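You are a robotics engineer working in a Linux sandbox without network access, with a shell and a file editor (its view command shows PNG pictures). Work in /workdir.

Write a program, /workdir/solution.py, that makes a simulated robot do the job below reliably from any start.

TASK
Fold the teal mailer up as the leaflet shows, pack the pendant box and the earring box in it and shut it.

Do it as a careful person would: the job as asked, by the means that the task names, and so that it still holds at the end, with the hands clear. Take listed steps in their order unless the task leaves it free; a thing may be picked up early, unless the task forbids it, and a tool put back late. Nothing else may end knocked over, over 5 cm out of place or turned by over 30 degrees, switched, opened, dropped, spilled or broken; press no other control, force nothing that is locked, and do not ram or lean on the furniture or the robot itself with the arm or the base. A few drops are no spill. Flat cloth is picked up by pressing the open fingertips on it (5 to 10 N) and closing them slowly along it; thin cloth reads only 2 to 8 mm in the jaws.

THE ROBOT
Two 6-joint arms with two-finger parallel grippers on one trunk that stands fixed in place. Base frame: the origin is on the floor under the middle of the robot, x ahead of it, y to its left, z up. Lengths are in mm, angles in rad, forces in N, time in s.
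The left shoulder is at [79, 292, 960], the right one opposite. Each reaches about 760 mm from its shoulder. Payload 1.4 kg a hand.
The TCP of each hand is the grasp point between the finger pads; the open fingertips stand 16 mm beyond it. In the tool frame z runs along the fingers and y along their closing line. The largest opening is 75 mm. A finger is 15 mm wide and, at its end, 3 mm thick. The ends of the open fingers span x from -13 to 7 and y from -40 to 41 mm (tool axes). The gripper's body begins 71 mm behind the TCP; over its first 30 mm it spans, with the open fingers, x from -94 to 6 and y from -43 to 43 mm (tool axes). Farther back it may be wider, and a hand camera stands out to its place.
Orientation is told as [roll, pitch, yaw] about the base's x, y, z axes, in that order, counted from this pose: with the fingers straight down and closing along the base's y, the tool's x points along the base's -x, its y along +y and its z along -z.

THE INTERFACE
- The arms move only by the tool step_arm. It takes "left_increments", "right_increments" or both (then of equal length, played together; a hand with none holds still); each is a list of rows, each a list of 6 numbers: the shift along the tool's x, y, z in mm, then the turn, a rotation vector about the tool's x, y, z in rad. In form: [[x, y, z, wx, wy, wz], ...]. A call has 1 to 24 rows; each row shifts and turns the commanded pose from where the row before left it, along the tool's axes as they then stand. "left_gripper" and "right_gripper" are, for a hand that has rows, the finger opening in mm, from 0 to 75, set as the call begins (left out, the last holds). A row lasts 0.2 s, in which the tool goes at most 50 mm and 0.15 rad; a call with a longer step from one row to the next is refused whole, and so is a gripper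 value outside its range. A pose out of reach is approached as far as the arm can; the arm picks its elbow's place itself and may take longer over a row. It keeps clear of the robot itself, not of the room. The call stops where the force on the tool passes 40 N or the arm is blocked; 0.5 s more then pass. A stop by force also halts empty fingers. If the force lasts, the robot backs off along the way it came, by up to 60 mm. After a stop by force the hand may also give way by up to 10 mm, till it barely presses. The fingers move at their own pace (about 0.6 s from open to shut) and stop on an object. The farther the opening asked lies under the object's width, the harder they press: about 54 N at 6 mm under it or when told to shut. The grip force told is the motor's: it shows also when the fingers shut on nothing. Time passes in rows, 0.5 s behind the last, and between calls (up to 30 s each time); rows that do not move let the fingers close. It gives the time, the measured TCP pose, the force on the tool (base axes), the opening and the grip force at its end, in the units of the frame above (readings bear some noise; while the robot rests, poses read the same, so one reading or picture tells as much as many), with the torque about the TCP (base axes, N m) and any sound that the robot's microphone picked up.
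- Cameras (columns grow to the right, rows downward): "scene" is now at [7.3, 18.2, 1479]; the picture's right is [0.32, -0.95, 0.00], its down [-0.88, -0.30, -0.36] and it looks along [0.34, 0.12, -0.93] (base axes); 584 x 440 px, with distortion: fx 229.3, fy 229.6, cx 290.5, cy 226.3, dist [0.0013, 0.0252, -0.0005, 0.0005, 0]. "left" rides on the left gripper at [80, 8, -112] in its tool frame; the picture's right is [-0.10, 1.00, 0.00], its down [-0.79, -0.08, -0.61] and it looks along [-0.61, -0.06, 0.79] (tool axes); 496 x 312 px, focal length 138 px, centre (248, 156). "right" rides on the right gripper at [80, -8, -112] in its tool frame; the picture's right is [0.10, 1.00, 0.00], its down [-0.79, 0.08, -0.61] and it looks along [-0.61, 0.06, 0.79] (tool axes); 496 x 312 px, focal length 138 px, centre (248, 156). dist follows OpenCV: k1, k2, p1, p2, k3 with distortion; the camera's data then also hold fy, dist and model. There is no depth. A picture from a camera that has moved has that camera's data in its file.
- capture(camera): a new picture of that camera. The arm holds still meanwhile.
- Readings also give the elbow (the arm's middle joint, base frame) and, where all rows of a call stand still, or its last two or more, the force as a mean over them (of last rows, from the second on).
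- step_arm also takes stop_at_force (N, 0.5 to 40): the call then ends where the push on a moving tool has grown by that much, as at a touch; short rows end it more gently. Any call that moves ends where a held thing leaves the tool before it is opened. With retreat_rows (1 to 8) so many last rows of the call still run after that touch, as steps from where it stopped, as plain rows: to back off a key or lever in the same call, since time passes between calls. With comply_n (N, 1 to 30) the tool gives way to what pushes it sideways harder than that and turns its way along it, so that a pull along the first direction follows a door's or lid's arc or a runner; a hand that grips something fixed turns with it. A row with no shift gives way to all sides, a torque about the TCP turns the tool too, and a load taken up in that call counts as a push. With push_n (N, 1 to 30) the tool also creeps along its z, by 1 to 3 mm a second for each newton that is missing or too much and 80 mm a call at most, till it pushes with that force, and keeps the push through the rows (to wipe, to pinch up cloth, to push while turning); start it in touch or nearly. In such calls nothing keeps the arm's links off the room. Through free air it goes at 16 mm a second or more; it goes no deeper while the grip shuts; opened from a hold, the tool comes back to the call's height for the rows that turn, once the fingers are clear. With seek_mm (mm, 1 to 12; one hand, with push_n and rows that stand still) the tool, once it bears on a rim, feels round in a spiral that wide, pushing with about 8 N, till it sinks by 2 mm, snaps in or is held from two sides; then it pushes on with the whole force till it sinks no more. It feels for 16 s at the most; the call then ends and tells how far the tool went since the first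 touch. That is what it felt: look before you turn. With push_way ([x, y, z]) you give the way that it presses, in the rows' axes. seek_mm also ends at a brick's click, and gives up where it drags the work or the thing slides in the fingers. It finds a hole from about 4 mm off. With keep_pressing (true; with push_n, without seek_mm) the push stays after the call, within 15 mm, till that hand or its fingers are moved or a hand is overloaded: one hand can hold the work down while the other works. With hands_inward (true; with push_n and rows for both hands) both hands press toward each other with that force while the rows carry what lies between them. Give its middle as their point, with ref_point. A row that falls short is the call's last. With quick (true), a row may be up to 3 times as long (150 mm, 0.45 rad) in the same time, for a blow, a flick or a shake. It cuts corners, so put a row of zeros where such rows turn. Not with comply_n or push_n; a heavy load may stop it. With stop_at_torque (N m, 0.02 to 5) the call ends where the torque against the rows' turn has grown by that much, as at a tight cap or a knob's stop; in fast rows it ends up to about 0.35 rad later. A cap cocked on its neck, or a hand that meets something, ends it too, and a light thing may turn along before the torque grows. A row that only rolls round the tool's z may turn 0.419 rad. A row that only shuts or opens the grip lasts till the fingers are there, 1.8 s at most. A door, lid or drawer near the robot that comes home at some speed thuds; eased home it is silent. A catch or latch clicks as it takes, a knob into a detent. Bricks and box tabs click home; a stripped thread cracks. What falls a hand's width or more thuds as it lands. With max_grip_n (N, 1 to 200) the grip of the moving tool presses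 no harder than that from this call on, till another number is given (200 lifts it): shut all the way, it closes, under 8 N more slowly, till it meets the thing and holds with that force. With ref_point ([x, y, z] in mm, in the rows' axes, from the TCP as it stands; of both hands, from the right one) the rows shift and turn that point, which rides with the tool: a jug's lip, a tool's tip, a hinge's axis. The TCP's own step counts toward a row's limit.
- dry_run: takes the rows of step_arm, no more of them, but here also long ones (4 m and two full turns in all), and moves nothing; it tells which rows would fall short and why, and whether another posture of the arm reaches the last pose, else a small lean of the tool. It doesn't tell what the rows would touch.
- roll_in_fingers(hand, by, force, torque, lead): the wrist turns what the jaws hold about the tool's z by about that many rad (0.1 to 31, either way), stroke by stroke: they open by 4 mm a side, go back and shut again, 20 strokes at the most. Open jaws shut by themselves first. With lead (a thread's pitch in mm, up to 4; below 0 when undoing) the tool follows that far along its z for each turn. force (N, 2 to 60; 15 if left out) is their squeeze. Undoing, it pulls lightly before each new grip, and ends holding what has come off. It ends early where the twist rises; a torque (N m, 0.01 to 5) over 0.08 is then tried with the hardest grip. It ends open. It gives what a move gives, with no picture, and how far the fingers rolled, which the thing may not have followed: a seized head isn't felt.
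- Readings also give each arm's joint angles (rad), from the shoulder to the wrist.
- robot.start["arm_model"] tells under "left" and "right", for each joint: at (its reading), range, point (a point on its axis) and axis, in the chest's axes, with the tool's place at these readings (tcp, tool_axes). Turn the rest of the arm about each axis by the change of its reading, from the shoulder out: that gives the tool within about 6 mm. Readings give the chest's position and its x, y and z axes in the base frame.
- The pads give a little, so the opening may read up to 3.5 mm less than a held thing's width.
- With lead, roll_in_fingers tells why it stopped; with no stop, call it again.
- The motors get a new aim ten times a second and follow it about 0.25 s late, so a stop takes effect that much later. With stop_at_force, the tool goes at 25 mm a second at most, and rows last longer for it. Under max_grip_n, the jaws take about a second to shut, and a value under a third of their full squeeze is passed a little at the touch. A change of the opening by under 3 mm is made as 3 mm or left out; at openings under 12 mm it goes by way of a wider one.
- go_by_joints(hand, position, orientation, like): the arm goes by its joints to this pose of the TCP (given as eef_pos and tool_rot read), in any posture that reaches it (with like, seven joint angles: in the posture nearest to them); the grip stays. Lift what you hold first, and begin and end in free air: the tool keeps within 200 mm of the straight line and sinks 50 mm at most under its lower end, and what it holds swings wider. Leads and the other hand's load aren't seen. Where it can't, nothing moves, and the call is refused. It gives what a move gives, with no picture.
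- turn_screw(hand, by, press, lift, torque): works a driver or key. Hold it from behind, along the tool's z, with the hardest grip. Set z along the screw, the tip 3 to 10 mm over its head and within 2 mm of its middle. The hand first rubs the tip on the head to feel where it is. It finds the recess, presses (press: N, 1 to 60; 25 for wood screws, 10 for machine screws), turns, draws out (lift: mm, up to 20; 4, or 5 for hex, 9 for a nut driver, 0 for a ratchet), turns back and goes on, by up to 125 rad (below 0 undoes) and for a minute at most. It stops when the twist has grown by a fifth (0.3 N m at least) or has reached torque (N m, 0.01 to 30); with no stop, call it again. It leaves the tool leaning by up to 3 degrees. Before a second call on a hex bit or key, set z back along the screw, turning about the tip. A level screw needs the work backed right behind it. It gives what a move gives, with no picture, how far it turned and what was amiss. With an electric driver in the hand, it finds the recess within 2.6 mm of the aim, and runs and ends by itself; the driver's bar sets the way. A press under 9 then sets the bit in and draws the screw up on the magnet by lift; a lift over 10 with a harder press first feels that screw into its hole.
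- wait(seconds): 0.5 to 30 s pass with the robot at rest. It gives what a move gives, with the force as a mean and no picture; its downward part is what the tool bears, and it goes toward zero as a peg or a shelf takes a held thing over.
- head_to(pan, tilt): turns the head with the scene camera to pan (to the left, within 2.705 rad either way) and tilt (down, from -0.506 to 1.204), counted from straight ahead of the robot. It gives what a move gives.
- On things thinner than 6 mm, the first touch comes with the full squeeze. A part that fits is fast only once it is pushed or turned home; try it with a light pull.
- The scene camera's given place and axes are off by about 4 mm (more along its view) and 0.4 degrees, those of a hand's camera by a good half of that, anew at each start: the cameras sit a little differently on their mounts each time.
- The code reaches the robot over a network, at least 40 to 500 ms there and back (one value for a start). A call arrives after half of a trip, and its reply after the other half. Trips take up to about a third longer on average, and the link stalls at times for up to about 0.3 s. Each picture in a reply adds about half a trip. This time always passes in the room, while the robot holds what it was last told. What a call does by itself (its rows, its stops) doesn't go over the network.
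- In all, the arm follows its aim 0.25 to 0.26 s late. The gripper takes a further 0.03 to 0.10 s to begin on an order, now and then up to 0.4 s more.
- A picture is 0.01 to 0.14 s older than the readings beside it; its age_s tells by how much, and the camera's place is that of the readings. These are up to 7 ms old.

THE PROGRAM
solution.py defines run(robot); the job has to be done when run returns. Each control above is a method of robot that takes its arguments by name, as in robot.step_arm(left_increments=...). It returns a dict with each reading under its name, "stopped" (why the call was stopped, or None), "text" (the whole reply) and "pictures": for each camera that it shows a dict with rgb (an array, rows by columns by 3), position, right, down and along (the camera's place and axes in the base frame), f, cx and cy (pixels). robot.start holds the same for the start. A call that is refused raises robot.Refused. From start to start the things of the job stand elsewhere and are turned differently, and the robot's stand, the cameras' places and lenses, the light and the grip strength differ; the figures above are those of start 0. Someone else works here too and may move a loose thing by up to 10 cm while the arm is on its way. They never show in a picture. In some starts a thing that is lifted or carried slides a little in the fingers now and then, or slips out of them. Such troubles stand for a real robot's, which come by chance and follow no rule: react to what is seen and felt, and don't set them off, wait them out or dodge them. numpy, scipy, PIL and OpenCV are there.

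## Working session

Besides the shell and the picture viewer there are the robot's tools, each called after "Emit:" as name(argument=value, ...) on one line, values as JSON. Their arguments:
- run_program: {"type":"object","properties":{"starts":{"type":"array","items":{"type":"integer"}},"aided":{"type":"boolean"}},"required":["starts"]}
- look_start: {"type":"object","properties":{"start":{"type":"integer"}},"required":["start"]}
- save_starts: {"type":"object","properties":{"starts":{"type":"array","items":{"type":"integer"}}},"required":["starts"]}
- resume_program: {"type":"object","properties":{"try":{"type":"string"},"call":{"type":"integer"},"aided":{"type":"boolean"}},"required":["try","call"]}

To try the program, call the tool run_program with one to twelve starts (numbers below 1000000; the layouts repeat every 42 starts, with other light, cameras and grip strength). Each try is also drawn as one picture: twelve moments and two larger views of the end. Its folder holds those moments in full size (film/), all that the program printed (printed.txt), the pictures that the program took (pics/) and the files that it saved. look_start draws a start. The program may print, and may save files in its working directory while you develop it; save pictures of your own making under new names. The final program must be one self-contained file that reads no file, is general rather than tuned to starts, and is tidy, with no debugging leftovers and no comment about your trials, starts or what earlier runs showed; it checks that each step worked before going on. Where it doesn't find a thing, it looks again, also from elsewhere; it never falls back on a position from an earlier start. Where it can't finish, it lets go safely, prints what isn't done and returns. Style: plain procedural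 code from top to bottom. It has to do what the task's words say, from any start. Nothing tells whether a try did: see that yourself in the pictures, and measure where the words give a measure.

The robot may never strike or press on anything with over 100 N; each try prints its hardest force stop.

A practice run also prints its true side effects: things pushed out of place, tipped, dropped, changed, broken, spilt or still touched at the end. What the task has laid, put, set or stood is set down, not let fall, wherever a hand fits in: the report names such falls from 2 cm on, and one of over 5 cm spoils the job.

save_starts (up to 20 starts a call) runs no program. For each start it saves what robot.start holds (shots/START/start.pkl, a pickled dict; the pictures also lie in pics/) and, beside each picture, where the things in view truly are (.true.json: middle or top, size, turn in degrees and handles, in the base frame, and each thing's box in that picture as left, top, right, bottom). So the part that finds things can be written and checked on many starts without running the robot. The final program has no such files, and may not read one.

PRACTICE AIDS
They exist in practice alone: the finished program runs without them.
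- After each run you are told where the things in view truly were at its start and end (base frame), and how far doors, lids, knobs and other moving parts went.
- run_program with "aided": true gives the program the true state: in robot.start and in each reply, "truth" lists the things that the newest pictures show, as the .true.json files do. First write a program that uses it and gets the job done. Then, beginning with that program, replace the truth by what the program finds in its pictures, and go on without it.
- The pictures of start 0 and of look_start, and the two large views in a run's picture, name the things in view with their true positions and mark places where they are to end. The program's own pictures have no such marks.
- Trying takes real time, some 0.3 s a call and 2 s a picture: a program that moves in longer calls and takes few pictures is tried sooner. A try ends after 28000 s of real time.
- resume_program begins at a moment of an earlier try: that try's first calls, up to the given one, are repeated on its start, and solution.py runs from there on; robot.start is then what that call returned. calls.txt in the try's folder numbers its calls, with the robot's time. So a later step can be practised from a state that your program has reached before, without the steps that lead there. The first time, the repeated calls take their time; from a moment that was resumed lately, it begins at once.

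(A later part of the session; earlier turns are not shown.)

```bash
cd /workdir; cat vision.py dev.py
```

```text
from motion import *
from scipy.optimize import least_squares


# ---------------------------------------------------------------- seeing the mailer

def rim_samples():
    """Points along the panels' borders: panel, place, direction, and whether the card is cut there rather than creased."""
    rows = []
    for i, outline in enumerate(OUTLINE):
        for a, b in zip(outline, np.roll(outline, -1, 0)):
            count = int(np.linalg.norm(b - a) / 6)
            for p in a + (b - a) * (np.arange(count)[:, None] + 0.5) / max(count, 1):
                x, y, _ = flat = apply(FLAT[i], [*p, 0])
                joined = [j for j in range(len(NAMES)) if i == PARENT[j] or j == PARENT[i]]
                creased = any(depth_in(NAMES[j], apply(inv(FLAT[j]), flat)) > -0.2 for j in joined)
                if not (abs(x) < 13 and y < -110 or abs(x) > 220 and abs(y) < 13):
                    rows.append((i, *p, *unit(b - a), not creased))
    rows = np.array(rows)
    return rows[:, 0].astype(int), rows[:, 1:3], rows[:, 3:5], rows[:, 5] > 0


def face_samples():
    grid = np.mgrid[3.5:190:14, -91:92:14].reshape(2, -1).T
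    rows = [(i, *p) for i, name in enumerate(NAMES) for p in grid - [94 * (i == 0), 0] if depth_in(name, p) > 3]
    return np.array(rows)[:, 0].astype(int), np.c_[np.array(rows)[:, 1:], np.zeros(len(rows))]


RIM_PANEL, RIM_PLACE, RIM_WAY, RIM_CUT = rim_samples()
FACE_PANEL, FACE_PLACE = face_samples()


def project(view, camera, points):
    p = apply(inv(camera), points)
    return np.where(p[..., 2:] > 15, p[..., :2] / np.maximum(p[..., 2:], 1) * view['f'] + view['centre'], -999)


def rays(view, camera, pixels):
    xy = (pixels - view['centre']) / view['f']
    return unit(np.concatenate([xy, np.ones_like(xy[..., :1])], -1) @ camera[:3, :3].T)


def sample(image, pixels):
    """The picture's values at these pixels; zero outside it."""
    flat = np.asarray(pixels, np.float32).reshape(-1, 2)
    padded = np.resize(flat, (len(flat) // 1000 + 1, 1000, 2))
    values = cv2.remap(image, padded, None, cv2.INTER_LINEAR)
    return values.reshape((-1,) + image.shape[2:])[:len(flat)].reshape(pixels.shape[:-1] + image.shape[2:])


def camera_of(view, x=None):
    """Where the camera truly stood, by the estimate x."""
    x = S['x'] if x is None else x
    name = view['name']
    seat = x[..., ARM[name] + 9 * (name in HANDS):][..., :6]
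    seat = view['seat'] @ pose(Rotation.from_rotvec(np.radians(seat[..., 3:])).as_matrix(), seat[..., :3])
    return calibrated(name, view['q'], x)[..., 5, :, :] @ seat if name in HANDS else seat


def prepare(name, picture):
    """A picture made ready for measuring: its colours, how teal each pixel is, and where the robot does not hide the room."""
    rgb, f, centre = picture['rgb'], picture['f'], np.array([picture['cx'], picture['cy']])
    if 'dist' in picture:
        given, wanted = (np.array([[f, 0, centre[0]], [0, fy, centre[1]], [0, 0, 1]]) for fy in (picture['fy'], f))
        rgb = cv2.undistort(rgb, given, np.array(picture['dist']), None, wanted)
    colour = cv2.GaussianBlur(rgb.astype(np.float32), (0, 0), 0.6)
    red, green, blue = np.moveaxis(colour, 2, 0)
    teal = np.clip((np.minimum(green, 0.5 * (green + blue)) - red) / (colour.mean(2) + 14) * 3.5 - 0.45, 0, 1)
    told = pose(np.array([picture['right'], picture['down'], picture['along']]).T, picture['position'])
    view = dict(name=name, f=f, centre=centre - 0.5, colour=colour, teal=teal, seat=told)
    if name in HANDS:
        seat = S['seat'].setdefault(name, inv(forward(name, S['q'][name])) @ told)
        S['q'][name] = inverse(name, told @ inv(seat))
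        view.update(q=S['q'][name], seat=seat)
    camera = camera_of(view)
    way = rays(view, camera, np.moveaxis(np.mgrid[1.5:rgb.shape[0]:4, 1.5:rgb.shape[1]:4][::-1], 0, 2))
    hidden = np.zeros(way.shape[:2], bool)
    for hand in HANDS:
        centres, radii, _ = body(hand, S['q'][hand], S['reply'][hand + '_width'])
        far = np.linalg.norm(centres - camera[:3, 3], axis=1)
        seen = far > radii + 40 * (hand == name)
        wide = np.arcsin((radii[seen] + (1.5 if hand == name else 7)) / (far[seen] + 7)) + 2.5 / f
        hidden |= (way @ unit(centres - camera[:3, 3])[seen].T > np.cos(wide)).any(2)
    view['open'] = cv2.resize((~hidden).astype(np.float32), rgb.shape[1::-1])
    view['open'][:3] = view['open'][-3:] = view['open'][:, :3] = view['open'][:, -3:] = 0
    return view


def first_hit(frames, eye, way):
    """For rays (K, n, 3) from the eye into K shapes: which panel each meets first, and how far off (inf for none)."""
    back = inv(frames).astype(np.float32)
    start = apply(back, eye.astype(np.float32)).astype(np.float32)[:, :, None]
    way = way.astype(np.float32)[:, None] @ np.swapaxes(back[..., :3, :3], -1, -2)
    far = -start[..., 2] / (way[..., 2] + 1e-9)
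    lines = BORDER.astype(np.float32)
    outside = ((start[..., :2] + far[..., None] * way[..., :2]) @ np.swapaxes(lines[..., :2], 1, 2) + lines[:, None, :, 2]).max(-1)
    far = np.where((outside < 1.2) & (far > 0), far, np.inf)
    return far.argmin(1), far.min(1)


def rim_in_view(view, camera, frames, chosen):
    """The chosen rim samples of K shapes as the camera sees them: their place on the panel, pixel, outward direction,
    weight (zero where hidden or not to be made out) and whether more card lies beyond them."""
    F, eye = frames[:, RIM_PANEL[chosen]], camera[:3, 3]
    place, way = RIM_PLACE[chosen], RIM_WAY[chosen]
    along = (F[..., :3, :2] @ way[:, :, None])[..., 0]
    side = np.sign(((eye - F[..., :3, 3]) * F[..., :3, 2]).sum(-1))
    normal, outward = F[..., :3, 2] * side[..., None], np.cross(along, F[..., :3, 2])
    points = (F[..., :3, :2] @ place[:, :, None])[..., 0] + F[..., :3, 3] + CARD * normal
    pixel = project(view, camera, points)
    step, aside = project(view, camera, points + along) - pixel, project(view, camera, points + outward) - pixel
    out = unit(step[..., ::-1] * [1, -1])
    across = (aside * out).sum(-1)
    out *= np.sign(across)[..., None]
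    far = np.linalg.norm(points - eye, axis=-1)
    within, beyond = (first_hit(frames, eye, rays(view, camera, pixel + reach * out)) for reach in (-2.5, 2 + 2.5 * view['f'] / far[..., None]))
    seen = (within[0] == RIM_PANEL[chosen]) & (beyond[1] > far - np.where(RIM_CUT[chosen], 3, 14)) & (beyond[0] != RIM_PANEL[chosen]) | (
        (within[0] == RIM_PANEL[chosen]) & np.isinf(beyond[1]))
    inner = np.isfinite(beyond[1])
    alike = np.abs((frames[np.arange(len(frames))[:, None], beyond[0], :3, 2] * normal).sum(-1)) > 0.9
    cut_shows = RIM_CUT[chosen] & ((outward * (eye - points)).sum(-1) / far * 3 * view['f'] / far > 0.9)
    seen &= (~inner | ~alike | cut_shows) & (np.abs(across) > 0.15) & (sample(view['open'], pixel) > 0.9)
    weight = seen * np.minimum(np.linalg.norm(step, axis=-1) * 1.2, 1) * np.where(inner & ~cut_shows, 0.5, 1)
    return np.concatenate([place + 0 * side[..., None], CARD * side[..., None]], -1), pixel, out, weight, inner


def edge_marks(view, pixel, out, inner, reach):
    """How much the picture looks like the card's edge at each half pixel within reach of these pixels."""
    steps = np.arange(-reach - 2, reach + 2.1, 0.5)
    at = pixel[..., None, :] + steps[:, None] * out[..., None, :]
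    aside = 1.3 * out[..., None, ::-1] * [1, -1]
    colour, teal = (sample(view[key], at + aside) + sample(view[key], at - aside) for key in ('colour', 'teal'))
    change = np.linalg.norm(colour[..., 6:-2, :] - colour[..., 2:-6, :], axis=-1)
    change /= change + 0.3 * colour[..., :-8, 1] + 25
    return 1.5 * change * teal[..., :-8] / 2 * (1 - np.minimum(teal[..., 7:-1], teal[..., 8:]) / 2 * np.where(inner, 0.25, 0.9)[..., None])


def fit(views, x, P):
    """The estimate and its covariance after fitting the card's edges in these views; x and P are those before."""
    start, tight, doubt = x, np.linalg.inv(P), P
    everything = np.arange(len(RIM_PANEL))
    for trust in (0.002, 0.01, 0.05, 0.25, 1, 1):
        tried = x + np.vstack([np.zeros(SIZE), 0.02 * np.eye(SIZE)])
        frames = panels(tried)
        rows = []
        for view in views:
            cameras = camera_of(view, tried)
            place, pixel, out, weight, inner = (a[0] for a in rim_in_view(view, cameras[0], frames[:1], everything))
            seen = weight > 0
            F = frames[:, RIM_PANEL[seen]]
            points = (F[..., :3, :3] @ place[seen, :, None])[..., 0] + F[..., :3, 3]
            pixels = project(view, cameras, points)
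            J = ((pixels[1:] - pixels[0]) * out[seen]).sum(-1).T / 0.02
            spread = np.sqrt(((J @ doubt) * J).sum(1) + 1.5)
            reach = int(np.clip(2.5 * spread.max(initial=0), 4, 26))
            steps = np.arange(-reach, reach + 0.1, 0.5)
            marks = edge_marks(view, pixel[seen], out[seen], inner[seen], reach)
            best = (marks * np.exp(-0.2 * (steps / spread[:, None]) ** 2)).argmax(1)
            near = np.maximum(marks - 0.75 * marks[np.arange(len(best)), best, None], 0) * (np.abs(steps - steps[best, None]) < 1.6)
            found = np.clip((marks[np.arange(len(best)), best] - 0.15) / 0.25, 0, 1)
            noise = 0.5 + 0.6 * view['f'] / np.linalg.norm(points[0] - cameras[0, :3, 3], axis=1)
            rows.append(np.c_[J, near @ steps / (near.sum(1) + 1e-9), weight[seen], found, noise, RIM_PANEL[seen]])
        rows = np.vstack(rows)
        J, (miss, weight, found, noise, owner) = rows[:, :SIZE], rows[:, SIZE:].T
        left = miss * 0
        for _ in range(5):
            agree = found / (1 + (left / (1.2 * noise * trust ** -0.25)) ** 2) ** 2
            weighted = J.T * (trust * weight * agree / (2.5 * noise) ** 2)
            doubt = np.linalg.inv(tight + weighted @ J)
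            step = doubt @ (weighted @ miss - tight @ (x - start))
            left = miss - J @ step
        x = x + step
    owner = owner.astype(int)
    return x, doubt, np.bincount(owner, weight, len(NAMES)), np.bincount(owner, weight * found * (np.abs(left) < 1.6 * noise), len(NAMES))


# The estimate's doubt at the start, what is added to it from look to look, and the outline of an open finger.
ARM_DOUBT = [1, 1.5, 1.5, 4, 2, 3, 12, 10, 6, 1.6, 1.6, 3, 0.25, 0.25, 0.25, *[0] * 6]
DOUBT = np.array([15, 15, 4, *[0.3] * 19, *ARM_DOUBT, *ARM_DOUBT, 3, 3, 5, 0.4, 0.4, 0.4])
ARM_WANDER = [*[0.03] * 6, *[0.1] * 3, *[0] * 6, 0.15, 0.25, 0.3, 0.45, 0.35, 0.35]
WANDER = np.array([2.5, 2.5, 1.0, *[1.5] * 16, 0.1, 0.2, 0.2, *ARM_WANDER, *ARM_WANDER, *[0] * 6])
PLAY = [ARM[hand] + k for hand in HANDS for k in range(15, 21)]
FINGER_LINES = np.array([[(-36.5, 38.1, -26), (-9.8, 37.5, 9.7)], [(6, 40.5, 11.1), (6, 44.8, -12.9)], [(6, 44.8, -12.9), (6, 58.9, -46.3)]])


def pictures(names=('left', 'right', 'scene')):
    return [prepare(name, S['robot'].capture(camera=name)['pictures'][name]) for name in names]


def seat_camera(view):
    """Take a hand camera's true seat from the outline of the open fingers."""
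    part = ARM[view['name']] + np.arange(9, 15)
    lines = np.vstack([FINGER_LINES, FINGER_LINES[:, ::-1] * [1, -1, 1]])
    points = np.concatenate(np.linspace(lines[:, 0], lines[:, 1], 8)[1:-1])
    ahead = points + np.tile(unit(lines[:, 1] - lines[:, 0]), (6, 1))

    def seen(seat, points):
        return project(view, view['seat'] @ twist(np.r_[seat[:3], np.radians(seat[3:])]), points)

    seat = np.zeros(6)
    for reach in (6, 4, 3):
        pixel = seen(seat, points)
        out = unit((seen(seat, ahead) - pixel)[:, ::-1] * [1, -1])
        steps = np.arange(-reach - 1, reach + 1.1, 0.25)
        light = sample(view['colour'], pixel[:, None] + steps[:, None] * out[:, None]).mean(-1)
        rise, steps = light[:, 8:] - light[:, :-8], steps[4:-4]
        near = np.maximum(rise - 0.6 * rise.max(1, keepdims=True), 0) * (np.abs(steps - steps[rise.argmax(1), None]) < 1.6)
        edge = pixel + (near @ steps / (near.sum(1) + 1e-9))[:, None] * out
        weight = np.clip((rise.max(1) - 15) / 25, 0, 1)
        found = least_squares(lambda s: np.r_[((seen(s, points) - edge) * out).sum(1) * weight / 0.6, s / DOUBT[part]], seat, loss='soft_l1')
        seat = found.x
    return part, seat, np.linalg.inv(found.jac.T @ found.jac), weight.sum()


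def family(name):
    """A panel and all that hang on it."""
    return [name] + [n for child in NAMES if BLANK[child][0] == name for n in family(child)]


def varied(x, names, figures):
    shapes = np.tile(x[:22], (len(figures), 1))
    shapes[:, [SLOT[name] for name in names]] = figures
    return shapes


def locate(views, x, reach):
    """The mailer's place, within reach (mm, mm, degrees) of x, at which its panels cover the most teal."""
    def judge(figures):
        F = panels(x)[FACE_PANEL[::3]]
        points = apply(mailer(figures) @ inv(mailer(x)), (F[:, :3, :3] @ FACE_PLACE[::3, :, None])[..., 0] + F[:, :3, 3])
        return sum(sample(cover, project(view, camera_of(view, x), points)).mean(1) for view, cover in zip(views, covers))

    covers = [cv2.GaussianBlur((view['teal'] - 0.6) * view['open'] * (2 if view['name'] == 'scene' else 1), (0, 0), 2) for view in views]
    return np.r_[search(x[:3] - reach, x[:3] + reach, judge, int(500 + np.prod(reach) / 1000), 9)[0], x[3:]]


def scan(views, x, names):
    """The angles of these creases at which the card's edges best match those in the pictures."""
    chosen = np.flatnonzero(np.isin(RIM_PANEL, [INDEX[n] for name in names for n in family(name)]))
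    chosen = chosen[::len(chosen) // 70 + 1]
    before = x[[SLOT[name] for name in names]]

    def judge(figures):
        frames = panels(varied(x, names, figures))
        marks = -0.02 * np.abs(figures - before).sum(1) - np.maximum(TABLE - 4 - card_points(frames)[..., 2].min(1), 0)
        for view in views:
            _, pixel, out, weight, inner = rim_in_view(view, camera_of(view, x), frames, chosen)
            marks += (weight * (np.minimum(edge_marks(view, pixel, out, inner, 1.5).max(-1), 0.55) - 0.25)).sum(1)
        return marks

    best = search([-8] * len(names), [150] * len(names), judge, 90 * len(names) ** 2, 2 * len(names), before)[0]
    return np.r_[varied(x, names, best[None])[0], x[22:]]


def estimate(views, loose):
    """Bring the estimate up to date. The loose creases have been worked on and may stand anywhere."""
    def merit(result):
        return (result[3] - 0.4 * result[2]).sum()

    def widened(names, by):
        return P + np.diag(np.isin(np.arange(SIZE), [SLOT[name] for name in names]) * by ** 2)

    x, P = S['x'].copy(), S['P'].copy()
    x[PLAY] = P[PLAY] = P[:, PLAY] = 0
    P += np.diag(WANDER ** 2)
    P = widened(loose, 8)
    best = fit(views, x, P)
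    if best[3].sum() < 0.6 * best[2].sum():
        P = widened(['x', 'y', 'yaw', 'tilt'], 5)
        best = max(best, fit(views, x, P), fit(views, locate(views, x, np.array([50, 50, 20])), P), key=merit)
    for name in NAMES[1:]:
        if 'top' not in name and (name in loose or best[3][INDEX[name]] < 0.45 * best[2][INDEX[name]] - 1.5):
            names = [name, name.replace('outer', 'inner')][:1 + ('outer' in name)]
            found = scan(views, best[0], names)
            if np.abs(found - best[0]).max() > 4:
                P = widened(names, 8)
                best = max(best, fit(views, np.r_[found[:22], x[22:]], P), key=merit)
    S['x'], S['P'], S['seen'], S['matched'] = best
from ops import *
import sys, pickle, os, time
np.set_printoptions(precision=1, suppress=True, linewidth=200)
FAKE = os.environ.get('FAKE')
def debug(*a): print('%6.1f' % S['reply']['clock'], *[round(x, 1) if isinstance(x, float) else x for x in a])
def described(T):
    T = inv(mailer()) @ T; u = -T[:3, 2]; lean = np.degrees(np.arccos(np.clip(u[2], -1, 1))); to = np.degrees(np.arctan2(u[1], u[0]))
    R = turn(2, to) @ turn(1, -lean) @ turn(2, -to) @ T
    return '(%.0f %.0f %.0f|y%.0f l%.0f>%.0f)' % (*T[:3, 3], np.degrees(np.arctan2(-R[1, 0], -R[0, 0])), lean, to)
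def short(n): return ''.join(w[0] for w in n.split())
def changes():
    "what has truly changed since it was last told"
    out = []
    for n in NAMES[1:]:
        t = S['true'].get('teal mailer ' + n)
        if t and abs(t['now'] - S['told'].get(n, 0)) >= 1.5: S['told'][n] = t['now']; out.append('%s %.0f' % (short(n), t['now']))
    m = S['true'].get('teal mailer')
    if m:
        p = np.array([*m['centre'], m['yaw'], m['tilt']])
        if np.abs(p - S['told'].get('at', 0)).max() >= 2: S['told']['at'] = p; out.append('at %d,%d,%d,%d t%d' % tuple(p))
    return ' '.join(out)
def report(loose):
    if FAKE or not S['true']: return
    bad = ['%s %.0f(%.0f)' % (short(n), angle(n), S['fresh']['teal mailer ' + n]['now']) for n in NAMES[1:] if 'teal mailer ' + n in S['fresh'] and abs(angle(n) - S['fresh']['teal mailer ' + n]['now']) > 4]
    m = S['true'].get('teal mailer'); c = changes()
    d = S['x'][:3] - [*m['centre'][:2], m['yaw']] if m else S['x'][:3] * 0
    moved = np.abs(d - S.get('offset', 99)).max() > 2.5
    if moved: S['offset'] = d
    if bad or c or moved or S['matched'].sum() < .65 * S['seen'].sum(): debug('  look %d/%d' % (S['matched'].sum(), S['seen'].sum()), c, 'off %s' % d if moved else '', 'WRONG ' + ' '.join(bad) if bad else '')
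    S['log'].append(dict(tag='estimate', loose=loose, x=S['x'].copy(), P=S['P'].copy()))
    for n in NAMES[1:] if S.get('cheat') else ():
        t = S['fresh'].get('teal mailer ' + n)
        if t and abs(angle(n) - t['now']) > 6: S['x'][SLOT[n]] = t['now']
    S['fresh'] = {}
def true_things():
    T = S['true']
    for n, key in (('order board', 'board'), ('mailer leaflet', 'leaflet'), ('pendant box', 'pendant'), ('earring box', 'earring')):
        if n in T: S['things'][key] = shift(*T[n]['centre']) @ turn(2, T[n]['yaw']), np.array(T[n]['size']) / 2
    if 'mailer leaflet' in T:
        t = T['mailer leaflet']
        S['things']['leaflet'] = shift(*t['centre']) @ turn(2, t['yaw']) @ turn(0, 54) @ shift(0, 0, -58), np.array([210, 164, 60.])
    if 'order board' not in T and 'pendant box' in T and 'earring box' in T and 'board' not in S['things']:
        a, b = np.array(T['pendant box']['centre']), np.array(T['earring box']['centre'])
        S['things']['board'] = shift(*(a + b)[:2] / 2, 746) @ turn(2, np.degrees(np.arctan2(*(a - b)[1::-1]))), np.array([100, 60, 6.])
def peek(hand, name, tell=True):
    if FAKE: S['true'].setdefault('teal mailer ' + name, {'now': 0})
    if FAKE or not S['true']: return
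    S['fresh'] = {}; S['robot'].capture(camera=hand)
    if 'teal mailer ' + name not in S['fresh']: S['robot'].capture(camera='scene')
    if 'teal mailer ' + name not in S['fresh']: S['robot'].capture(camera=other(hand))
    c = tell and changes()
    if c: print('         peek', c)
    S['fresh'] = {}
class Counted:
    def __init__(s, r): s.r = r
    def __getattr__(s, k):
        v = getattr(s.r, k)
        if k in ('start', 'Refused'): return v
        def call(**a):
            S['calls'] += 1
            r = v(**a)
            if FAKE: return r
            with open('texts.txt', 'a') as f: print('##', S['calls'], k, {n: len(x) if 'increm' in n else x for n, x in a.items()}, '\n' + r['text'], file=f)
            for l in r['text'].split('\n'):
                if any(w in l.lower() for w in ('click', 'sound', 'thud')): debug('SOUND', l)
            if k == 'capture':
                new = {t['name']: t for t in r.get('truth') or []}; S['true'].update(new); S['fresh'].update(new)
                S['log'].append(dict(tag='pic', cam=a['camera'], pic=r['pictures'][a['camera']], truth=r.get('truth'), q=dict(S['q']), x=S['x'].copy(), seat=dict(S['seat']), r={k: v for k, v in S['reply'].items() if k != 'pictures'}))
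            return r
        return call
if FAKE:
    def look(*loose, by=None): pass
    def survey():
        m = S['true']['teal mailer']; S['x'][:3] = *m['centre'][:2], m['yaw']
def begin(robot):
    if not FAKE: sys.stdout = open('out.txt', 'w', buffering=1)
    S.update(robot=Counted(robot), calls=0, x=np.r_[380, 70, -45, np.zeros(SIZE - 3)], P=np.diag(DOUBT ** 2), things={}, hold={}, lost=set(), seat={}, edge=np.array([.707, .707, 270 * .707]), log=[], told={}, fresh={})
    S['true'] = {t['name']: t for t in robot.start.get('truth') or []}
    note(robot.start)
    S['aim'] = dict(S['q']); S['sent'] = dict(S['q']); S['trail'] = {h: np.zeros(6) for h in HANDS}; S['bias'] = {h: np.zeros(6) for h in HANDS}; S['goal'] = {h: (where(h), np.zeros(6)) for h in HANDS}
    S['opening'] = {h: float(round(S['reply'][h + '_width'])) for h in HANDS}
    true_things()
def checkpoint(name=''):
    "the state, to be embedded for resume_program"
    state = {k: v for k, v in S.items() if k not in ('robot', 'log')}
    state['reply'] = {k: v for k, v in S['reply'].items() if k not in ('pictures', 'truth')}
    if not FAKE: pickle.dump(state, open('state_%d.pkl' % S['calls'], 'wb'))
    debug('==', S['calls'], name)
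def marked(f):
    def g(*a, **k):
        checkpoint(f.__name__ + ' ' + ' '.join(x for x in a if isinstance(x, str)))
        return f(*a, **k)
    return g
fold, lift, slide, bite = map(marked, (fold, lift, slide, bite))
def resume(robot):
    import base64
    if not FAKE: sys.stdout = open('out.txt', 'w', buffering=1)
    S.update(pickle.loads(base64.b64decode(STATE)), robot=Counted(robot), log=[])
    if FAKE:
        robot.G = globals(); robot.T = {h: forward(h, S['sent'][h]) for h in HANDS}; robot.w = dict(S['opening']); note(robot.reply())
    elif 'left_eef_pos' in robot.start: note(robot.start)
def run(robot):
    t = time.time()
    try: job(robot)
    except Exception:
        import traceback; traceback.print_exc(file=sys.stdout)
    checkpoint()
    debug('END real %d cpu %d' % (time.time() - t, time.process_time()))
    if not FAKE: pickle.dump(S['log'], open('log.pkl', 'wb'))
```

```bash
cd /workdir; sed -n 1,290p ops.py
```

```text
from vision import *


# ---------------------------------------------------------------- holding and sliding the card

FINGERTIP = np.array([(x, y, 0) for x in (-6, 6) for y in (-2.6, 2.6)])
ELASTIC = 14.5  # degrees that a crease bends before it takes a set
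SIDE_WALLS = family('left outer wall') + family('right outer wall') + [name for name in NAMES if 'ear' in name]
STRIP = {'left': ((-150, -30), (-106, 30)), 'right': ((106, -30), (150, 30))}
PIN = 44  # the opening of fingers that pin the card
SET = 0.625  # the share of a further bend that stays


def short(n): return ''.join(w[0] for w in n.split())


def look(*loose, by=HANDS):
    estimate(pictures((*by, 'scene')), loose)
    report(loose)


def lead(R, direction):
    """How far the fingertips stand out from their middle in this direction."""
    return (FINGERTIP @ np.swapaxes(R[..., :3, :3], -1, -2) * np.asarray(direction)[..., None, :]).sum(-1).max(-1)


def set_after(bent):
    """Where a crease comes to rest after it was bent so far."""
    return SET * (bent - ELASTIC)


def pause(seconds):
    drive({hand: S['aim'][hand] for hand in HANDS}, rest=int(5 * seconds))


def home(hand):
    return pose(stance(-35 * SIDE[hand]), [300, 320 * SIDE[hand], 970])


def let_go(hand):
    """Take a holding hand off the card."""
    if S['hold'].pop(hand, None) is not None:
        move(hand, S['goal'][hand][0], speed=20)
        move(hand, shift(0, 0, 14) @ S['goal'][hand][0] @ shift(0, 0, -20), speed=25)


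def park(hand):
    let_go(hand)
    if np.linalg.norm((S['goal'][hand][0] - home(hand))[:3, 3]) > 5:
        travel(hand, home(hand))


def approach(hand, path, opening):
    """Bring a hand to the start of a path; the other goes home if it is idle and stands in the way."""
    let_go(hand)
    if other(hand) not in S['hold'] and arm_gap(hand, joints_for(hand, path), S['q'][other(hand)]).min() < 30:
        park(other(hand))
    travel(hand, path[0], opening)


def overlook(hand, point, away=130, unlike=()):
    """Point the open hand at a place, in a stance unlike those given."""
    R = stances(2500, 50)
    paths = pose(R, point - away * R[:, :3, 2])[:, None]
    cost = sum((3 * np.exp(np.trace(T[:3, :3].T @ R[:, :3, :3], axis1=1, axis2=2) - 2) for T in unlike), 2 * R[:, 2, 2])
    approach(hand, paths[rate(hand, paths, 75, None, cost, S['q'][other(hand)], ()).argmax()], 75)
    return where(hand)


def lying():
    """The panels that lie flat on the table."""
    return [name for name, frame in zip(NAMES, panels(shape({'tilt': 0}))) if frame[2, 2] > 0.996 and frame[2, 3] < TABLE + 8]


def rolled(side):
    return angle(side + ' outer wall') > 78 and raised(side + ' inner wall') > 160


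def perch(side):
    """The stretch of a rolled wall's top on which the mailer can be pinned."""
    return (-91 * SIDE[side], -22), (-91 * SIDE[side], 22)


def pin_paths(contacts, shapes):
    """The half open fingers come down to these poses in the mailer's frame and stay there through these shapes."""
    contact = mailer(shapes) @ contacts[:, None]
    return np.concatenate([shift(0, 0, 14) @ contact[:, :1] @ shift(0, 0, -15), contact], 1)


def plan_pin(hand, spots, shapes, beside=None, apart=None, loads=None):
    """The best way to pin the card within spots (low, high), clear of these shapes and of the other arm's joints meanwhile.
    loads are places and forces in the mailer's frame that are not to turn it."""
    shapes, flat, high = np.vstack([shape(), shapes]), lying(), spots in map(perch, HANDS)
    beside = None if beside is None else np.vstack([beside[:1], beside[:1], beside])

    def contacts(figures):
        yaw = 180 * np.round(figures[:, 0] / 180) if high else figures[:, 0]
        R = stance(yaw, yaw, figures[:, 1])
        return pose(R, np.c_[figures[:, 2:], 2 * CARD + (63 + 0 * yaw if high else lead(R, [0, 0, -1]))])

    def judge(figures):
        paths, spot = pin_paths(contacts(figures), shapes), np.c_[figures[:, 2:], 0 * figures[:, 0]]
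        tips = apply(contacts(figures), [[0, -PIN / 2, 0], [0, PIN / 2, 0]])
        inside = np.max([depth_in(name, apply(inv(FLAT[INDEX[name]]), tips)) for name in flat], 0).min(1)
        cost = 0.05 * np.abs(figures[:, 1]) + (0.5 * np.maximum(np.abs(figures[:, 1]) - 22, 0) if high else np.maximum(11 - inside, 0))
        cost += np.maximum(20 + PIN / 2 - inland(paths[..., :3, 3]).min(1), 0)
        if apart is None:
            cost += 0.03 * np.abs(figures[:, 2:] - np.mean(spots, 0)).sum(1)
        else:
            cost += 0.15 * np.maximum(200 - np.linalg.norm(figures[:, 2:] - apart, axis=1), 0)
        if loads is not None:
            cost += 0.03 * np.maximum(np.abs(np.cross(loads[0] - spot[:, None], loads[1])[..., 2]).max(1) - 240, 0)
        return rate(hand, paths, PIN, np.vstack([shape(), shapes]), cost, beside, SIDE_WALLS if high else flat)

    figures, mark = search([-220, -50, *spots[0]], [220, 50, *spots[1]], judge, 200 if high else 800, 3 if high else 6)
    return mark, contacts(figures[None])[0]


def pin(hand, place, force):
    """Pin the card with two fingertips at this pose in its frame."""
    approach(hand, pin_paths(place[None], shape()[None])[0], PIN)
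    look(by=[hand])
    contact = mailer() @ place
    settle(hand, shift(0, 0, 6) @ contact, tries=1)
    asked = min(force, 10)
    move(hand, [contact] * 3, [[0, 0, 0], [0, 0, -3], [0, 0, -asked]], speed=8)
    for _ in range(3):
        felt = S['reply'][hand + '_force']
        if felt[2] > force - 3 or np.linalg.norm(felt) > force + 3:
            break
        asked = min(asked + 0.85 * (force - felt[2]), 1.3 * force)
        move(hand, contact, [0, 0, -asked], speed=8)
    S['hold'][hand] = place
    S['x'][19:22] = 0
    debug('pin', hand, described(where(hand)), S['reply'][hand + '_force'])


def still_holds(hand, places, shapes):
    """Whether this hand already pins the mailer in one of these places, clear of these shapes."""
    if hand not in S['hold']:
        return False
    spot, q = S['hold'][hand][:2, 3], joints_for(hand, mailer(shapes) @ S['hold'][hand])
    return any((np.abs(np.clip(spot, *spots) - spot) < 8).all() for spots in places) and room(hand, q, PIN, shapes, NAMES) > 2


def toward(target, count=5, start=None):
    x = np.linspace(S['x'][:3] if start is None else start, target, count, axis=-2)
    return shape({'x': x[..., 0], 'y': x[..., 1], 'yaw': x[..., 2]})


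def way_to(target, count=150):
    """A place to pass on the way to target (x, y, yaw), such that the card keeps off other things, and the room that leaves."""
    start = S['x'][:3]
    vias = start + RANDOM.uniform(0, 1, (count, 1)) * (target - start) + RANDOM.normal(0, [35, 35, 10], (count, 3))
    vias[0] = (start + target) / 2
    runs = np.concatenate([toward(vias), toward(target, start=vias)], 1)
    gone = np.cumsum(np.linalg.norm(np.diff(runs[..., :3], axis=1) * [1, 1, 3], axis=2), 1)
    free = (card_room(runs[:, 1:]) - np.minimum(card_room(shape()) + 0.2 * gone, 25)).min(1)
    best = np.argmax(np.minimum(free, 0) - 0.05 * gone[:, -1])
    return vias[best], free[best]


def slide(target, weight=9):
    """Slide the card to another place (x, y, yaw) under both hands."""
    target = np.array(target, float)
    via, free = way_to(target)
    run = np.vstack([toward(via, 3), toward(target, 3, via)[1:]])
    spots = {hand: perch(hand) if rolled(hand) else ((-150, -105), (150, 205)) for hand in HANDS}
    first, right = plan_pin('right', spots['right'], run, apart=(-70, 40))
    second, left = plan_pin('left', spots['left'], run, joints_for('right', pin_paths(right[None], run)[0, 1:]), right[:2, 3])
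    debug('slide', target, via, free, first, second)
    let_go('left')
    pin('right', right, weight)
    pin('left', left, weight)
    for place in (via, target, target, target):
        paths = {}
        for hand in HANDS:
            track = apply(mailer(toward(place)) @ inv(mailer()), where(hand)[:3, 3])
            track[:, 2] = S['goal'][hand][0][2, 3]
            pull = 0.4 * weight * unit(np.gradient(track, axis=0)) - [0, 0, weight]
            paths[hand] = aim_along(hand, pose(S['goal'][hand][0], track), pull)
        drive(paths, speed=14)
        S['x'][:3] = place
        look('x', 'y', 'yaw')
        if np.linalg.norm((S['x'][:3] - target) * [1, 1, 3]) < 15:
            break
    for hand in HANDS:
        S['goal'][hand] = pose(S['goal'][hand][0], [*where(hand)[:2, 3], S['goal'][hand][0][2, 3]]), S['goal'][hand][1]
        let_go(hand)


# ---------------------------------------------------------------- lifting a flat flap

# For each flap that is lifted by a lever: how far out its edge lies, and the stretches of that edge where it may be gripped.
EDGES = {'front wall': (62.5, [(-74, -26), (26, 74)]), 'left lid wing': (54, [(-11, -4)]),
         'left inner wall': (67.7, [(-36, -27), (27, 36)]), 'right inner wall': (67.7, [(-36, -27), (27, 36)])}


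def raised(name):
    """The angle of a flap; a wall top and its inner wall count as one."""
    return angle(name) + (angle(name.replace('inner wall', 'wall top')) if 'inner' in name else 0)


def lever_paths(name, figures):
    """The open hand comes down astride a flap and rolls over its inner fingertip. Gives the paths and the flap's angles."""
    length, stretches = EDGES[name]
    hinged = name.replace('inner wall', 'wall top')
    F, first, span = panel(hinged, shape({hinged: 0, 'tilt': 0})), max(raised(name), 0), min(length + 13, 74)
    along, way, pitch, late, to = figures.T
    along, way = np.interp(along, np.sort(np.r_[0:len(stretches), 1:len(stretches) + 1]), np.ravel(stretches)), np.sign(way)
    bent = np.radians(np.linspace(first, to, 7, axis=1))
    x, z = length * np.cos(bent) + CARD * np.sin(bent) + span - length, length * np.sin(bent) - CARD * np.cos(bent) - CARD
    roll = np.degrees(np.arctan2(z, x) - np.clip(z[:, :1] - 4, 0, 9) / span)
    pitch = pitch[:, None] + (late - pitch)[:, None] * np.linspace(0, 1, 7) ** 2
    inner = F @ shift(length - span, along[:, None], CARD + 6 * np.abs(np.sin(np.radians(pitch))))
    arc = inner @ turn(1, -roll) @ shift(np.hypot(x, z) / 2) @ turn(0, pitch) @ stance(90 * way)[:, None]
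    outer = shift(0, -way * span / 2, 0)
    touch = arc[:, 0] @ outer @ turn(0, -4 * way) @ inv(outer)
    landing = shift(*(7 * F[:3, 0])) @ touch
    return np.concatenate([np.stack([shift(0, 0, 25) @ landing, landing, touch], 1), arc], 1), outer[:, :3, 3], np.degrees(bent)


def plan_lever(hand, name):
    first = max(raised(name), 0)
    most = 50 if first < 6 else 60

    def judge(figures):
        paths, outer, bent = lever_paths(name, figures)
        along, way, pitch, late, to = figures.T
        cost = 0.3 * np.abs(pitch) + 0.1 * np.abs(late) + 0.3 * (most - to) + np.abs(along % 1 - 0.5)
        cost += np.maximum(14 - inland((paths[:, 1] @ shift(*outer.T))[:, :3, 3]), 0)
        shapes = shape({name: bent[np.argmax(to), [0, 0, 0, *range(7)]] - first + angle(name), 'tilt': 0})
        return rate(hand, paths, 2 * abs(outer[0, 1]) + 1, shapes, cost)

    figures, mark = search((0, -1, -6, -30, min(first + 30, 50)), (len(EDGES[name][1]), 1, 6, 30, most), judge, 300, 5)
    return mark, hand, figures


def lever(name, hand, figures, weight=22):
    """Lift a flat flap with one hand: one fingertip pins the card down inside the crease,
    the other grips the flap's edge, and the hand rolls over the first."""
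    path, outer, bent = (part[0] for part in lever_paths(name, figures[None]))
    span, down = 2 * abs(outer[1]), np.array([0, 0, -weight])
    approach(hand, path, span + 1)
    look(by=[hand])
    path, outer, bent = (part[0] for part in lever_paths(name, figures[None]))
    above, landing, touch, arc = *path[:3], path[3:]
    inward, flat = unit((touch - landing)[:3, 3]), bent[0] < 6
    settle(hand, shift(0, 0, 7) @ landing)
    sunk = shift(0, 0, -1.5 * flat)
    move(hand, [sunk @ landing, shift(*(3 * inward)) @ sunk @ touch], speed=4)
    off = (where(hand) - touch)[:3, 3]
    arc = shift(*(off * [1, 1, 0])) @ arc
    move(hand, arc[0], bearing(arc[0], -outer * (0.3 if flat else 1), down), speed=6)
    for grip in EDGES[name][0] - 7 * ('inner' in name) + np.array([3.5, 0.4, -2.7]):
        move(hand, arc[0], bearing(arc[0], -outer * (0.7 if flat else 1), down), grip=grip, max_grip_n=20, speed=3)
        if S['reply'][hand + '_grasp_force'] > 7:
            break
    widths = [S['reply'][hand + '_width'], S['reply'][hand + '_grasp_force']]
    loads = np.array([bearing(T, -outer, share * down + inward) for T, share in zip(arc, (1, 1, 1, 1, 0.9, 0.75, 0.6))])
    for part in (slice(1, 4), slice(4, 7)):
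        move(hand, arc[part], loads[part], speed=6)
        widths += [S['reply'][hand + '_width'], S['reply'][hand + '_grasp_force']]
    debug('lever', hand, short(name), int(bent[-1]), off @ mailer()[:3, :3], np.array(widths), (where(hand) - arc[-1])[:3, 3] @ mailer()[:3, :3])
    move(hand, shift(0, 0, 5) @ arc[-1], grip=span + 1, max_grip_n=200, speed=12)
    move(hand, shift(0, 0, 20) @ arc[-1] @ shift(0, 0, -25), speed=20)
    rest = max(set_after(bent[-1] - 4), bent[0])
    S['x'][SLOT[name]] += rest - bent[0]
    look(name, by=[hand])


def lift(name, least):
    for _ in range(6):
        if raised(name) > least:
            return
        mark, hand, figures = max((plan_lever(hand, name) for hand in HANDS), key=lambda plan: plan[0])
        if mark < -15:
            raise Trouble('no hand can reach the ' + name)
        lever(name, hand, figures)
    raise Trouble('the %s does not come up' % name)


# ---------------------------------------------------------------- bending creases by pushing
# A job tells the panel to push, the spots on the flat blank where to push it and where to pin the mailer meanwhile,
# the run of the creases' angles (the first is the one to be set) and the force that they take.

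def spun(R, vectors):
    """Stances turned about the room's axes by rotation vectors in degrees."""
    turns = Rotation.from_rotvec(np.radians(vectors).reshape(-1, 3)).as_matrix().reshape(vectors.shape[:-1] + (3, 3))
    return pose(turns @ R[..., :3, :3], np.zeros(3))
```

```bash
cd /workdir; sed -n 291,540p ops.py
```

```text
def push_paths(job, figures):
    """Paths that lead the shut fingers against a panel's outer face through the job's shapes, from a place clear of it.
    Also gives how much nearer than their tips the fingers come to the panel farther back."""
    name, f = job['panel'], figures[:, None]
    frames = panel(name, shape(job['bends']))
    t = np.linspace(0, 1, len(frames))[:, None]
    spin = np.degrees(Rotation.from_matrix(frames[1:, :3, :3] @ np.swapaxes(frames[:-1, :3, :3], 1, 2)).as_rotvec())
    spin = np.cumsum(np.vstack([np.zeros(3), spin]), 0)
    R = spun(stance(f[..., 0], f[..., 1], f[..., 2]), f[..., 3:4] * spin + f[..., 4:7] * t + f[..., 7:10] * 4 * t * (1 - t))
    spots = f[..., 10:12] + np.minimum(job.get('soon', 1) * t, 1) * job.get('inward', (0, 0))
    spots = apply(inv(FLAT[INDEX[name]]), np.concatenate([spots, 0 * spots[..., :1]], -1))
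    local = inv(frames) @ pose(R, (frames @ shift(spots[..., 0], spots[..., 1]))[..., :3, 3])
    balls = hand_balls(0)[:42]
    centres = apply(local, balls[:, :3])
    outside = np.maximum(-depth_in(name, centres), 0) * (np.arange(len(balls)) >= 6)
    depth = np.where(outside < balls[:, 3], centres[..., 2] + CARD + np.sqrt(np.maximum(balls[:, 3] ** 2 - outside ** 2, 0)), 0)
    paths = frames @ shift(0, 0, -depth.max(-1)) @ local
    entry = mailer()[:3, :3] @ job['entry'] if 'entry' in job else -12 * frames[0, :3, 2]
    paths = np.concatenate([shift(*entry) @ paths[:, :1], paths], 1)
    sunk = np.maximum(TABLE + 1 - 3 * paths[..., 2, 2] + lead(paths, [0, 0, -1]) - paths[..., 2, 3], 0)
    paths[..., 2, 3] += sunk
    return paths, np.maximum((depth - 0.1 * balls[:, 2]).max(-1) - depth[..., :6].max(-1), sunk[:, 1:])


def push_forces(job):
    """The forces along a push; a flap that is met at its edge is also pressed toward its crease at first."""
    frames = panel(job['panel'], shape(job['bends']))
    step = np.arange(len(frames))[:, None]
    return job['force'] * frames[:, :3, 2] * (step > 0) - job.get('snug', 0) * frames[:, :3, 0] * (step < 3)


def plan_push(hand, job, beside=None, seed=None):
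    """The best way for the shut fingers to do a job."""
    shapes = np.vstack([shape({'tilt': 0}), shape(job['bends'])])
    low, high = np.sort(job['spots'], 0)

    def judge(figures):
        paths, flank = push_paths(job, figures)
        cost = 0.6 * np.maximum(flank.max(1) - job.get('flank', 6), 0) + 0.01 * np.abs(figures[:, 4:10]).sum(1)
        cost += 0.03 * np.abs(figures[:, 10:] - (low + high) / 2).sum(1)
        if 'under' in job:
            back = -paths[:, 1, :3, 2] @ mailer()[:3, :3]
            cost += 0.6 * np.maximum(np.degrees(np.arctan2(back[:, 2], back[:, :2] @ unit(job['entry'][:2]))) - job['under'], 0)
            cost += 2 * np.maximum(lead(paths[:, 1], [0, 0, 1]) - 3.2, 0)
        return rate(hand, paths, 0, shapes, cost, beside, family(job['panel']))

    figures, mark = search([-270, -270, 0, 0, *[-40] * 3, *[-20] * 3, *low], [180, 180, 88, 1, *[40] * 3, *[20] * 3, *high], judge, 2500, 12, seed)
    return mark, figures


def plan_fold(hand, job):
    """A push by this hand and a pin by the other that keep clear of each other."""
    def pinning(figures):
        path = push_paths(job, figures[None])[0][0, 1:]
        loads = (inv(mailer()) @ path)[:, :3, 3], push_forces(job) @ mailer()[:3, :3]
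        return max((plan_pin(other(hand), spots, shape(job['bends']), joints_for(hand, path), loads=loads) for spots in job['pins']), key=lambda plan: plan[0])

    mark, figures = plan_push(hand, job)
    held, place = pinning(figures)
    if held < min(mark, 5):
        mark, figures = plan_push(hand, job, joints_for(other(hand), mailer() @ place), figures)
        held, place = pinning(figures)
    debug('plan', hand, job['panel'], 'push %.0f pin %.0f' % (mark, held))
    return min(mark, held), place, figures


def push(hand, make_job, figures):
    """Bend creases with the shut fingers on a panel, and let them come back to rest."""
    path = push_paths(make_job(), figures[None])[0][0]
    approach(hand, np.vstack([shift(0, 0, max(TABLE + 15 - path[0, 2, 3], 0)) @ path[:1], path]), 0)
    look(by=[hand])
    job = make_job()
    entry, *path = push_paths(job, figures[None])[0][0]
    path, normals, forces = np.array(path), panel(job['panel'], shape(job['bends']))[:, :3, 2], push_forces(job)
    crease, bent = next(iter(job['bends'].items()))
    rest = max(set_after(min(bent[-1], 156)), angle(crease))
    debug('push', hand, described(path[0]), described(path[(len(path) - 1) // 2]), described(path[-1]))
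    settle(hand, shift(0, 0, 3) @ entry)
    move(hand, [entry, path[0]], speed=7)
    entered = described(where(hand))
    held, weight = S['goal'][other(hand)]
    for steps in np.array_split(np.arange(len(bent)), 2):
        braced = weight[:3] - forces[steps] * [0.8, 0.8, 0]
        drive({hand: aim_along(hand, path[steps], forces[steps]), other(hand): aim_along(other(hand), [held] * len(steps), braced)}, speed=10)
        entered += described(where(hand))
    for force in job.get('stamp', ()):
        move(hand, path[-1], force * normals[-1], speed=6, rest=3)
    debug('   got', entered, S['reply'][hand + '_force'])
    peek(hand, crease)
    pause(1)
    steps = np.arange(len(bent) - 2, max(np.searchsorted(bent, rest - 4) - 2, -1), -1)
    easing = job['force'] * normals[steps] * np.maximum(bent[steps, None] - rest, 0) / (bent[-1] - rest)
    drive({hand: aim_along(hand, path[steps], easing), other(hand): aim_along(other(hand), held, weight)}, speed=10)
    move(hand, shift(*(-6 * normals[steps[-1]])) @ path[steps[-1]] @ shift(0, 0, -15), speed=20)
    S['x'][SLOT[crease]] = rest
    look(crease)


def fold(hand, make_job):
    """One hand pins the mailer, the other does the job."""
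    helper, job, mark = other(hand), make_job(), 0
    if still_holds(helper, job['pins'], shape(job['bends'])):
        mark, figures = plan_push(hand, job, S['q'][helper])
        debug('plan', hand, job['panel'], 'push %.0f, same pin' % mark)
    if mark < 4:
        mark, place, figures = plan_fold(hand, job)
        if mark < -15:
            raise Trouble('the hands cannot fold the ' + job['panel'])
        let_go(hand)
        pin(helper, place, 14 if place[2, 3] > 30 else 20)
        figures = plan_push(hand, make_job(), S['q'][helper], figures)[1]
    push(hand, make_job, figures)


def run_to(crease, most, least=-30, count=8):
    return {crease: np.linspace(max(angle(crease), least), most, count), 'tilt': np.zeros(count)}


def riding(name, count=8):
    """The angles of a flap that rides on the fingers while they scoop under it."""
    return {name: np.linspace(max(angle(name), 42), max(angle(name), 30), count)}


def scoop_job(most=96):
    return dict(panel='lid', bends=run_to('back wall', most, 4) | riding('left lid wing'), spots=[(-98, 162), (-92, 176)], force=1.3,
                inward=(20, 0), soon=3.5, entry=(-52, 0, 0), under=33, pins=[((-20, -30), (74, 30))])


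def back_job(most=156):
    return dict(panel='lid', bends=run_to('back wall', most), spots=[(-66, 120), (30, 132)], force=1.6, stamp=(8, 18), pins=[STRIP['right']])


def front_job(most=158):
    job = dict(panel='front wall', bends=run_to('front wall', most, count=10), force=2.2, stamp=(8, 18), pins=[((-60, 0), (60, 24))])
    if angle('front wall') > 45:
        return job | dict(spots=[(24, -99), (70, -95)], entry=(0, -12, -4))
    return job | dict(spots=[(24, -110), (60, -110)], inward=(0, 8), soon=2.5, flank=10, entry=(0, -17, 9), under=62, snug=1.3)


def upright_job(wall):
    y = 1 if 'back' in wall else -1
    return dict(panel=wall, bends=run_to(wall, 94, count=4), spots=[(-75, 90 * y), (75, 96 * y)], force=1.0, pins=[STRIP['right']])


def across(side):
    """Where to pin the mailer for work on this side."""
    return [perch(other(side)) if rolled(other(side)) else ((35 * SIDE[side] - 35, -30), (35 * SIDE[side] + 35, 25))]


def wing_job(side, most=140):
    x, wing = -SIDE[side], side + ' lid wing'
    return dict(panel=wing, bends=run_to(wing, most) | {'lid': angle('lid') + np.array([0, 6, 6, 4, 2, -1, -4, -6])},
                spots=[(116 * x, 150), (122 * x, 164)], force=1.4, flank=2, pins=across(side))


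def ear_job(name, most=156):
    x, y = -SIDE[name.split()[0]], 1 if 'back' in name else -1
    return dict(panel=name, bends=run_to(name, most, count=9), spots=[(120 * x, 65 * y), (127 * x, 72 * y)], force=1.0, flank=1,
                pins=across(name.split()[0]))


def side_job(side, most=98):
    x, outer = -SIDE[side], side + ' outer wall'
    job = dict(panel=outer, force=2.0, pins=across(side))
    if angle(outer) > 30:
        return job | dict(bends=run_to(outer, most), spots=[(136 * x, -25), (144 * x, 25)])
    return job | dict(bends=run_to(outer, most, 5) | riding(side + ' inner wall'), spots=[(172 * x, -25), (177 * x, 25)], inward=(-32 * x, 0), entry=(62 * x, 0, 0), under=35)


# ---------------------------------------------------------------- rolling a side wall

# Step by step: the opening, the angles of outer wall, wall top and inner wall, and where the fingertip is on the inner wall.
BITE = np.array([[60, 0, 0, 0, 40, 16], [60, 0, 0, 0, 40, 5], [60, 75, 6, 28, 40, 5], [60, 90, 17, 42, 40, 4], [54, 90, 45, 45, 40, 3],
                 [49, 90, 70, 45, 40, 3], [41, 90, 92, 45, 42, 2], [28, 90, 92, 62, 35, 2], [19, 90, 85, 82, 31, 2], [10.5, 90, 85, 95, 28, 2]])


def bite_paths(side, figures):
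    """The open fingers lay the inner wall over with one tip and come down astride the outer wall. Also gives the card's shapes."""
    x, names = -SIDE[side], family(side + ' outer wall')
    shapes = shape({name: np.maximum(BITE[:, 1 + k], min(angle(name), 90)) for k, name in enumerate(names)})
    way, ahead, y, swing, roll = figures.T[:, :, None]
    early = np.array([1, 1, 1, 1, 0.6, 0.3, 0, 0, 0, 0])
    R = mailer() @ turn(1, x * roll * early) @ turn(2, swing * early) @ turn(0, ahead) @ stance(90 * np.sign(way))
    tips = (panel(names[2], shapes) @ shift(BITE[:, 4], x * y, -BITE[:, 5]))[..., :3, 3]
    return pose(R, tips - R[..., :3, 1] * np.sign(way)[..., None] * x * BITE[:, :1] / 2), shapes


def plan_bite(side, beside=None):
    def judge(figures):
        paths, shapes = bite_paths(side, figures)
        cost = 0.1 * np.abs(figures[:, 1:] - [10, 0, 0, 38]).sum(1)
        return np.min([rate(side, paths[:, part], BITE[part[-1], 0], shapes[part], cost, beside, SIDE_WALLS) for part in ([0, 2, 3], [4, 5], [6, 7])], 0)

    figures, mark = search([-1, -30, -22, -20, 25], [1, 45, 22, 20, 50], judge, 300, 7)
    return mark, figures


def bite(hand):
    """Roll the side wall next to this hand over the ears, till its tab sits in the slot."""
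    mark, figures = plan_bite(hand)
    paths, shapes = bite_paths(hand, figures[None])
    helper, names = other(hand), family(hand + ' outer wall')
    spots = perch(helper) if rolled(helper) else STRIP[helper]
    let_go(hand)
    debug('bite', hand, mark, figures)
    if not (still_holds(helper, [spots], shapes) and arm_gap(hand, joints_for(hand, paths[0]), S['q'][helper]).min() > 20):
        pin(helper, plan_pin(helper, spots, shapes, joints_for(hand, paths[0]))[1], 14 if rolled(helper) else 20)
    approach(hand, paths[0], BITE[0, 0])
    look(by=[hand])
    path = bite_paths(hand, figures[None])[0][0]
    settle(hand, path[0])
    move(hand, path[1:4], speed=8)
    for T, opening in zip(path[4:], BITE[4:, 0]):
        move(hand, T, speed=8, grip=opening, max_grip_n=15)
        debug('biting', S['reply'][hand + '_width'], described(where(hand)), described(T), S['reply'][hand + '_force'])
        peek(hand, names[2])
    for down in (0, 4):
        move(hand, shift(0, 0, -down) @ path[-1], grip=0, max_grip_n=10, speed=3, rest=2)
        debug('squeezed', S['reply'][hand + '_width'], S['reply'][hand + '_grasp_force'], described(where(hand)), S['reply'][hand + '_force'])
        peek(hand, names[2])
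    move(hand, path[-1], grip=30, max_grip_n=200)
    peek(hand, names[2])
    move(hand, path[-1] @ shift(0, 0, -60), speed=12)
    S['x'][[SLOT[name] for name in names + ['front wall', 'back wall']]] = 90
    look(*names)


def survey():
    """Find the flat blank, and learn from it where the hands and their cameras truly are."""
    views = [prepare(name, S['robot'].start['pictures'][name]) for name in ('left', 'right', 'scene')]
    S['x'] = locate(views, S['x'], np.array([260, 300, 180]))
    S['x'] = fit(views, S['x'], S['P'] + np.diag(WANDER ** 2))[0]
    seen = {hand: [] for hand in HANDS}
    for k, spot in enumerate((60, 0, 90)):
        for hand in HANDS:
            seen[hand].append(overlook(hand, apply(mailer(), [-SIDE[hand] * spot, 30 * SIDE[hand], 0]), 170 - 35 * k, seen[hand]))
        views = pictures()
        for view in views[:2] if k == 0 else ():
            part, S['x'][part], S['P'][np.ix_(part, part)], weight = seat_camera(view)
            debug('seat', S['x'][part], weight)
        estimate(views, ())
        report(())
```

```bash
cd /workdir; cat show.sh; cut -c1-260 runs/070_start57/printed.txt | tail -n 90
```

```text
#!/bin/bash
# show.sh rundir from_time to_time [width]
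cd /workdir; awk -v a=${2:-0} -v b=${3:-9999} '/^ *[0-9]+\.[0-9] /{t=$1} t>=a&&t<=b' runs/$1*/out.txt | grep -v '^  File\|^    [a-z~^]\|^ *[~^]*$\|Traceback\|look [0-9/]* *$' | awk '{$1=$1};1' | sed 's/, /,/g; s/\.0\b//g' | cut -c1-${4:-150}
```

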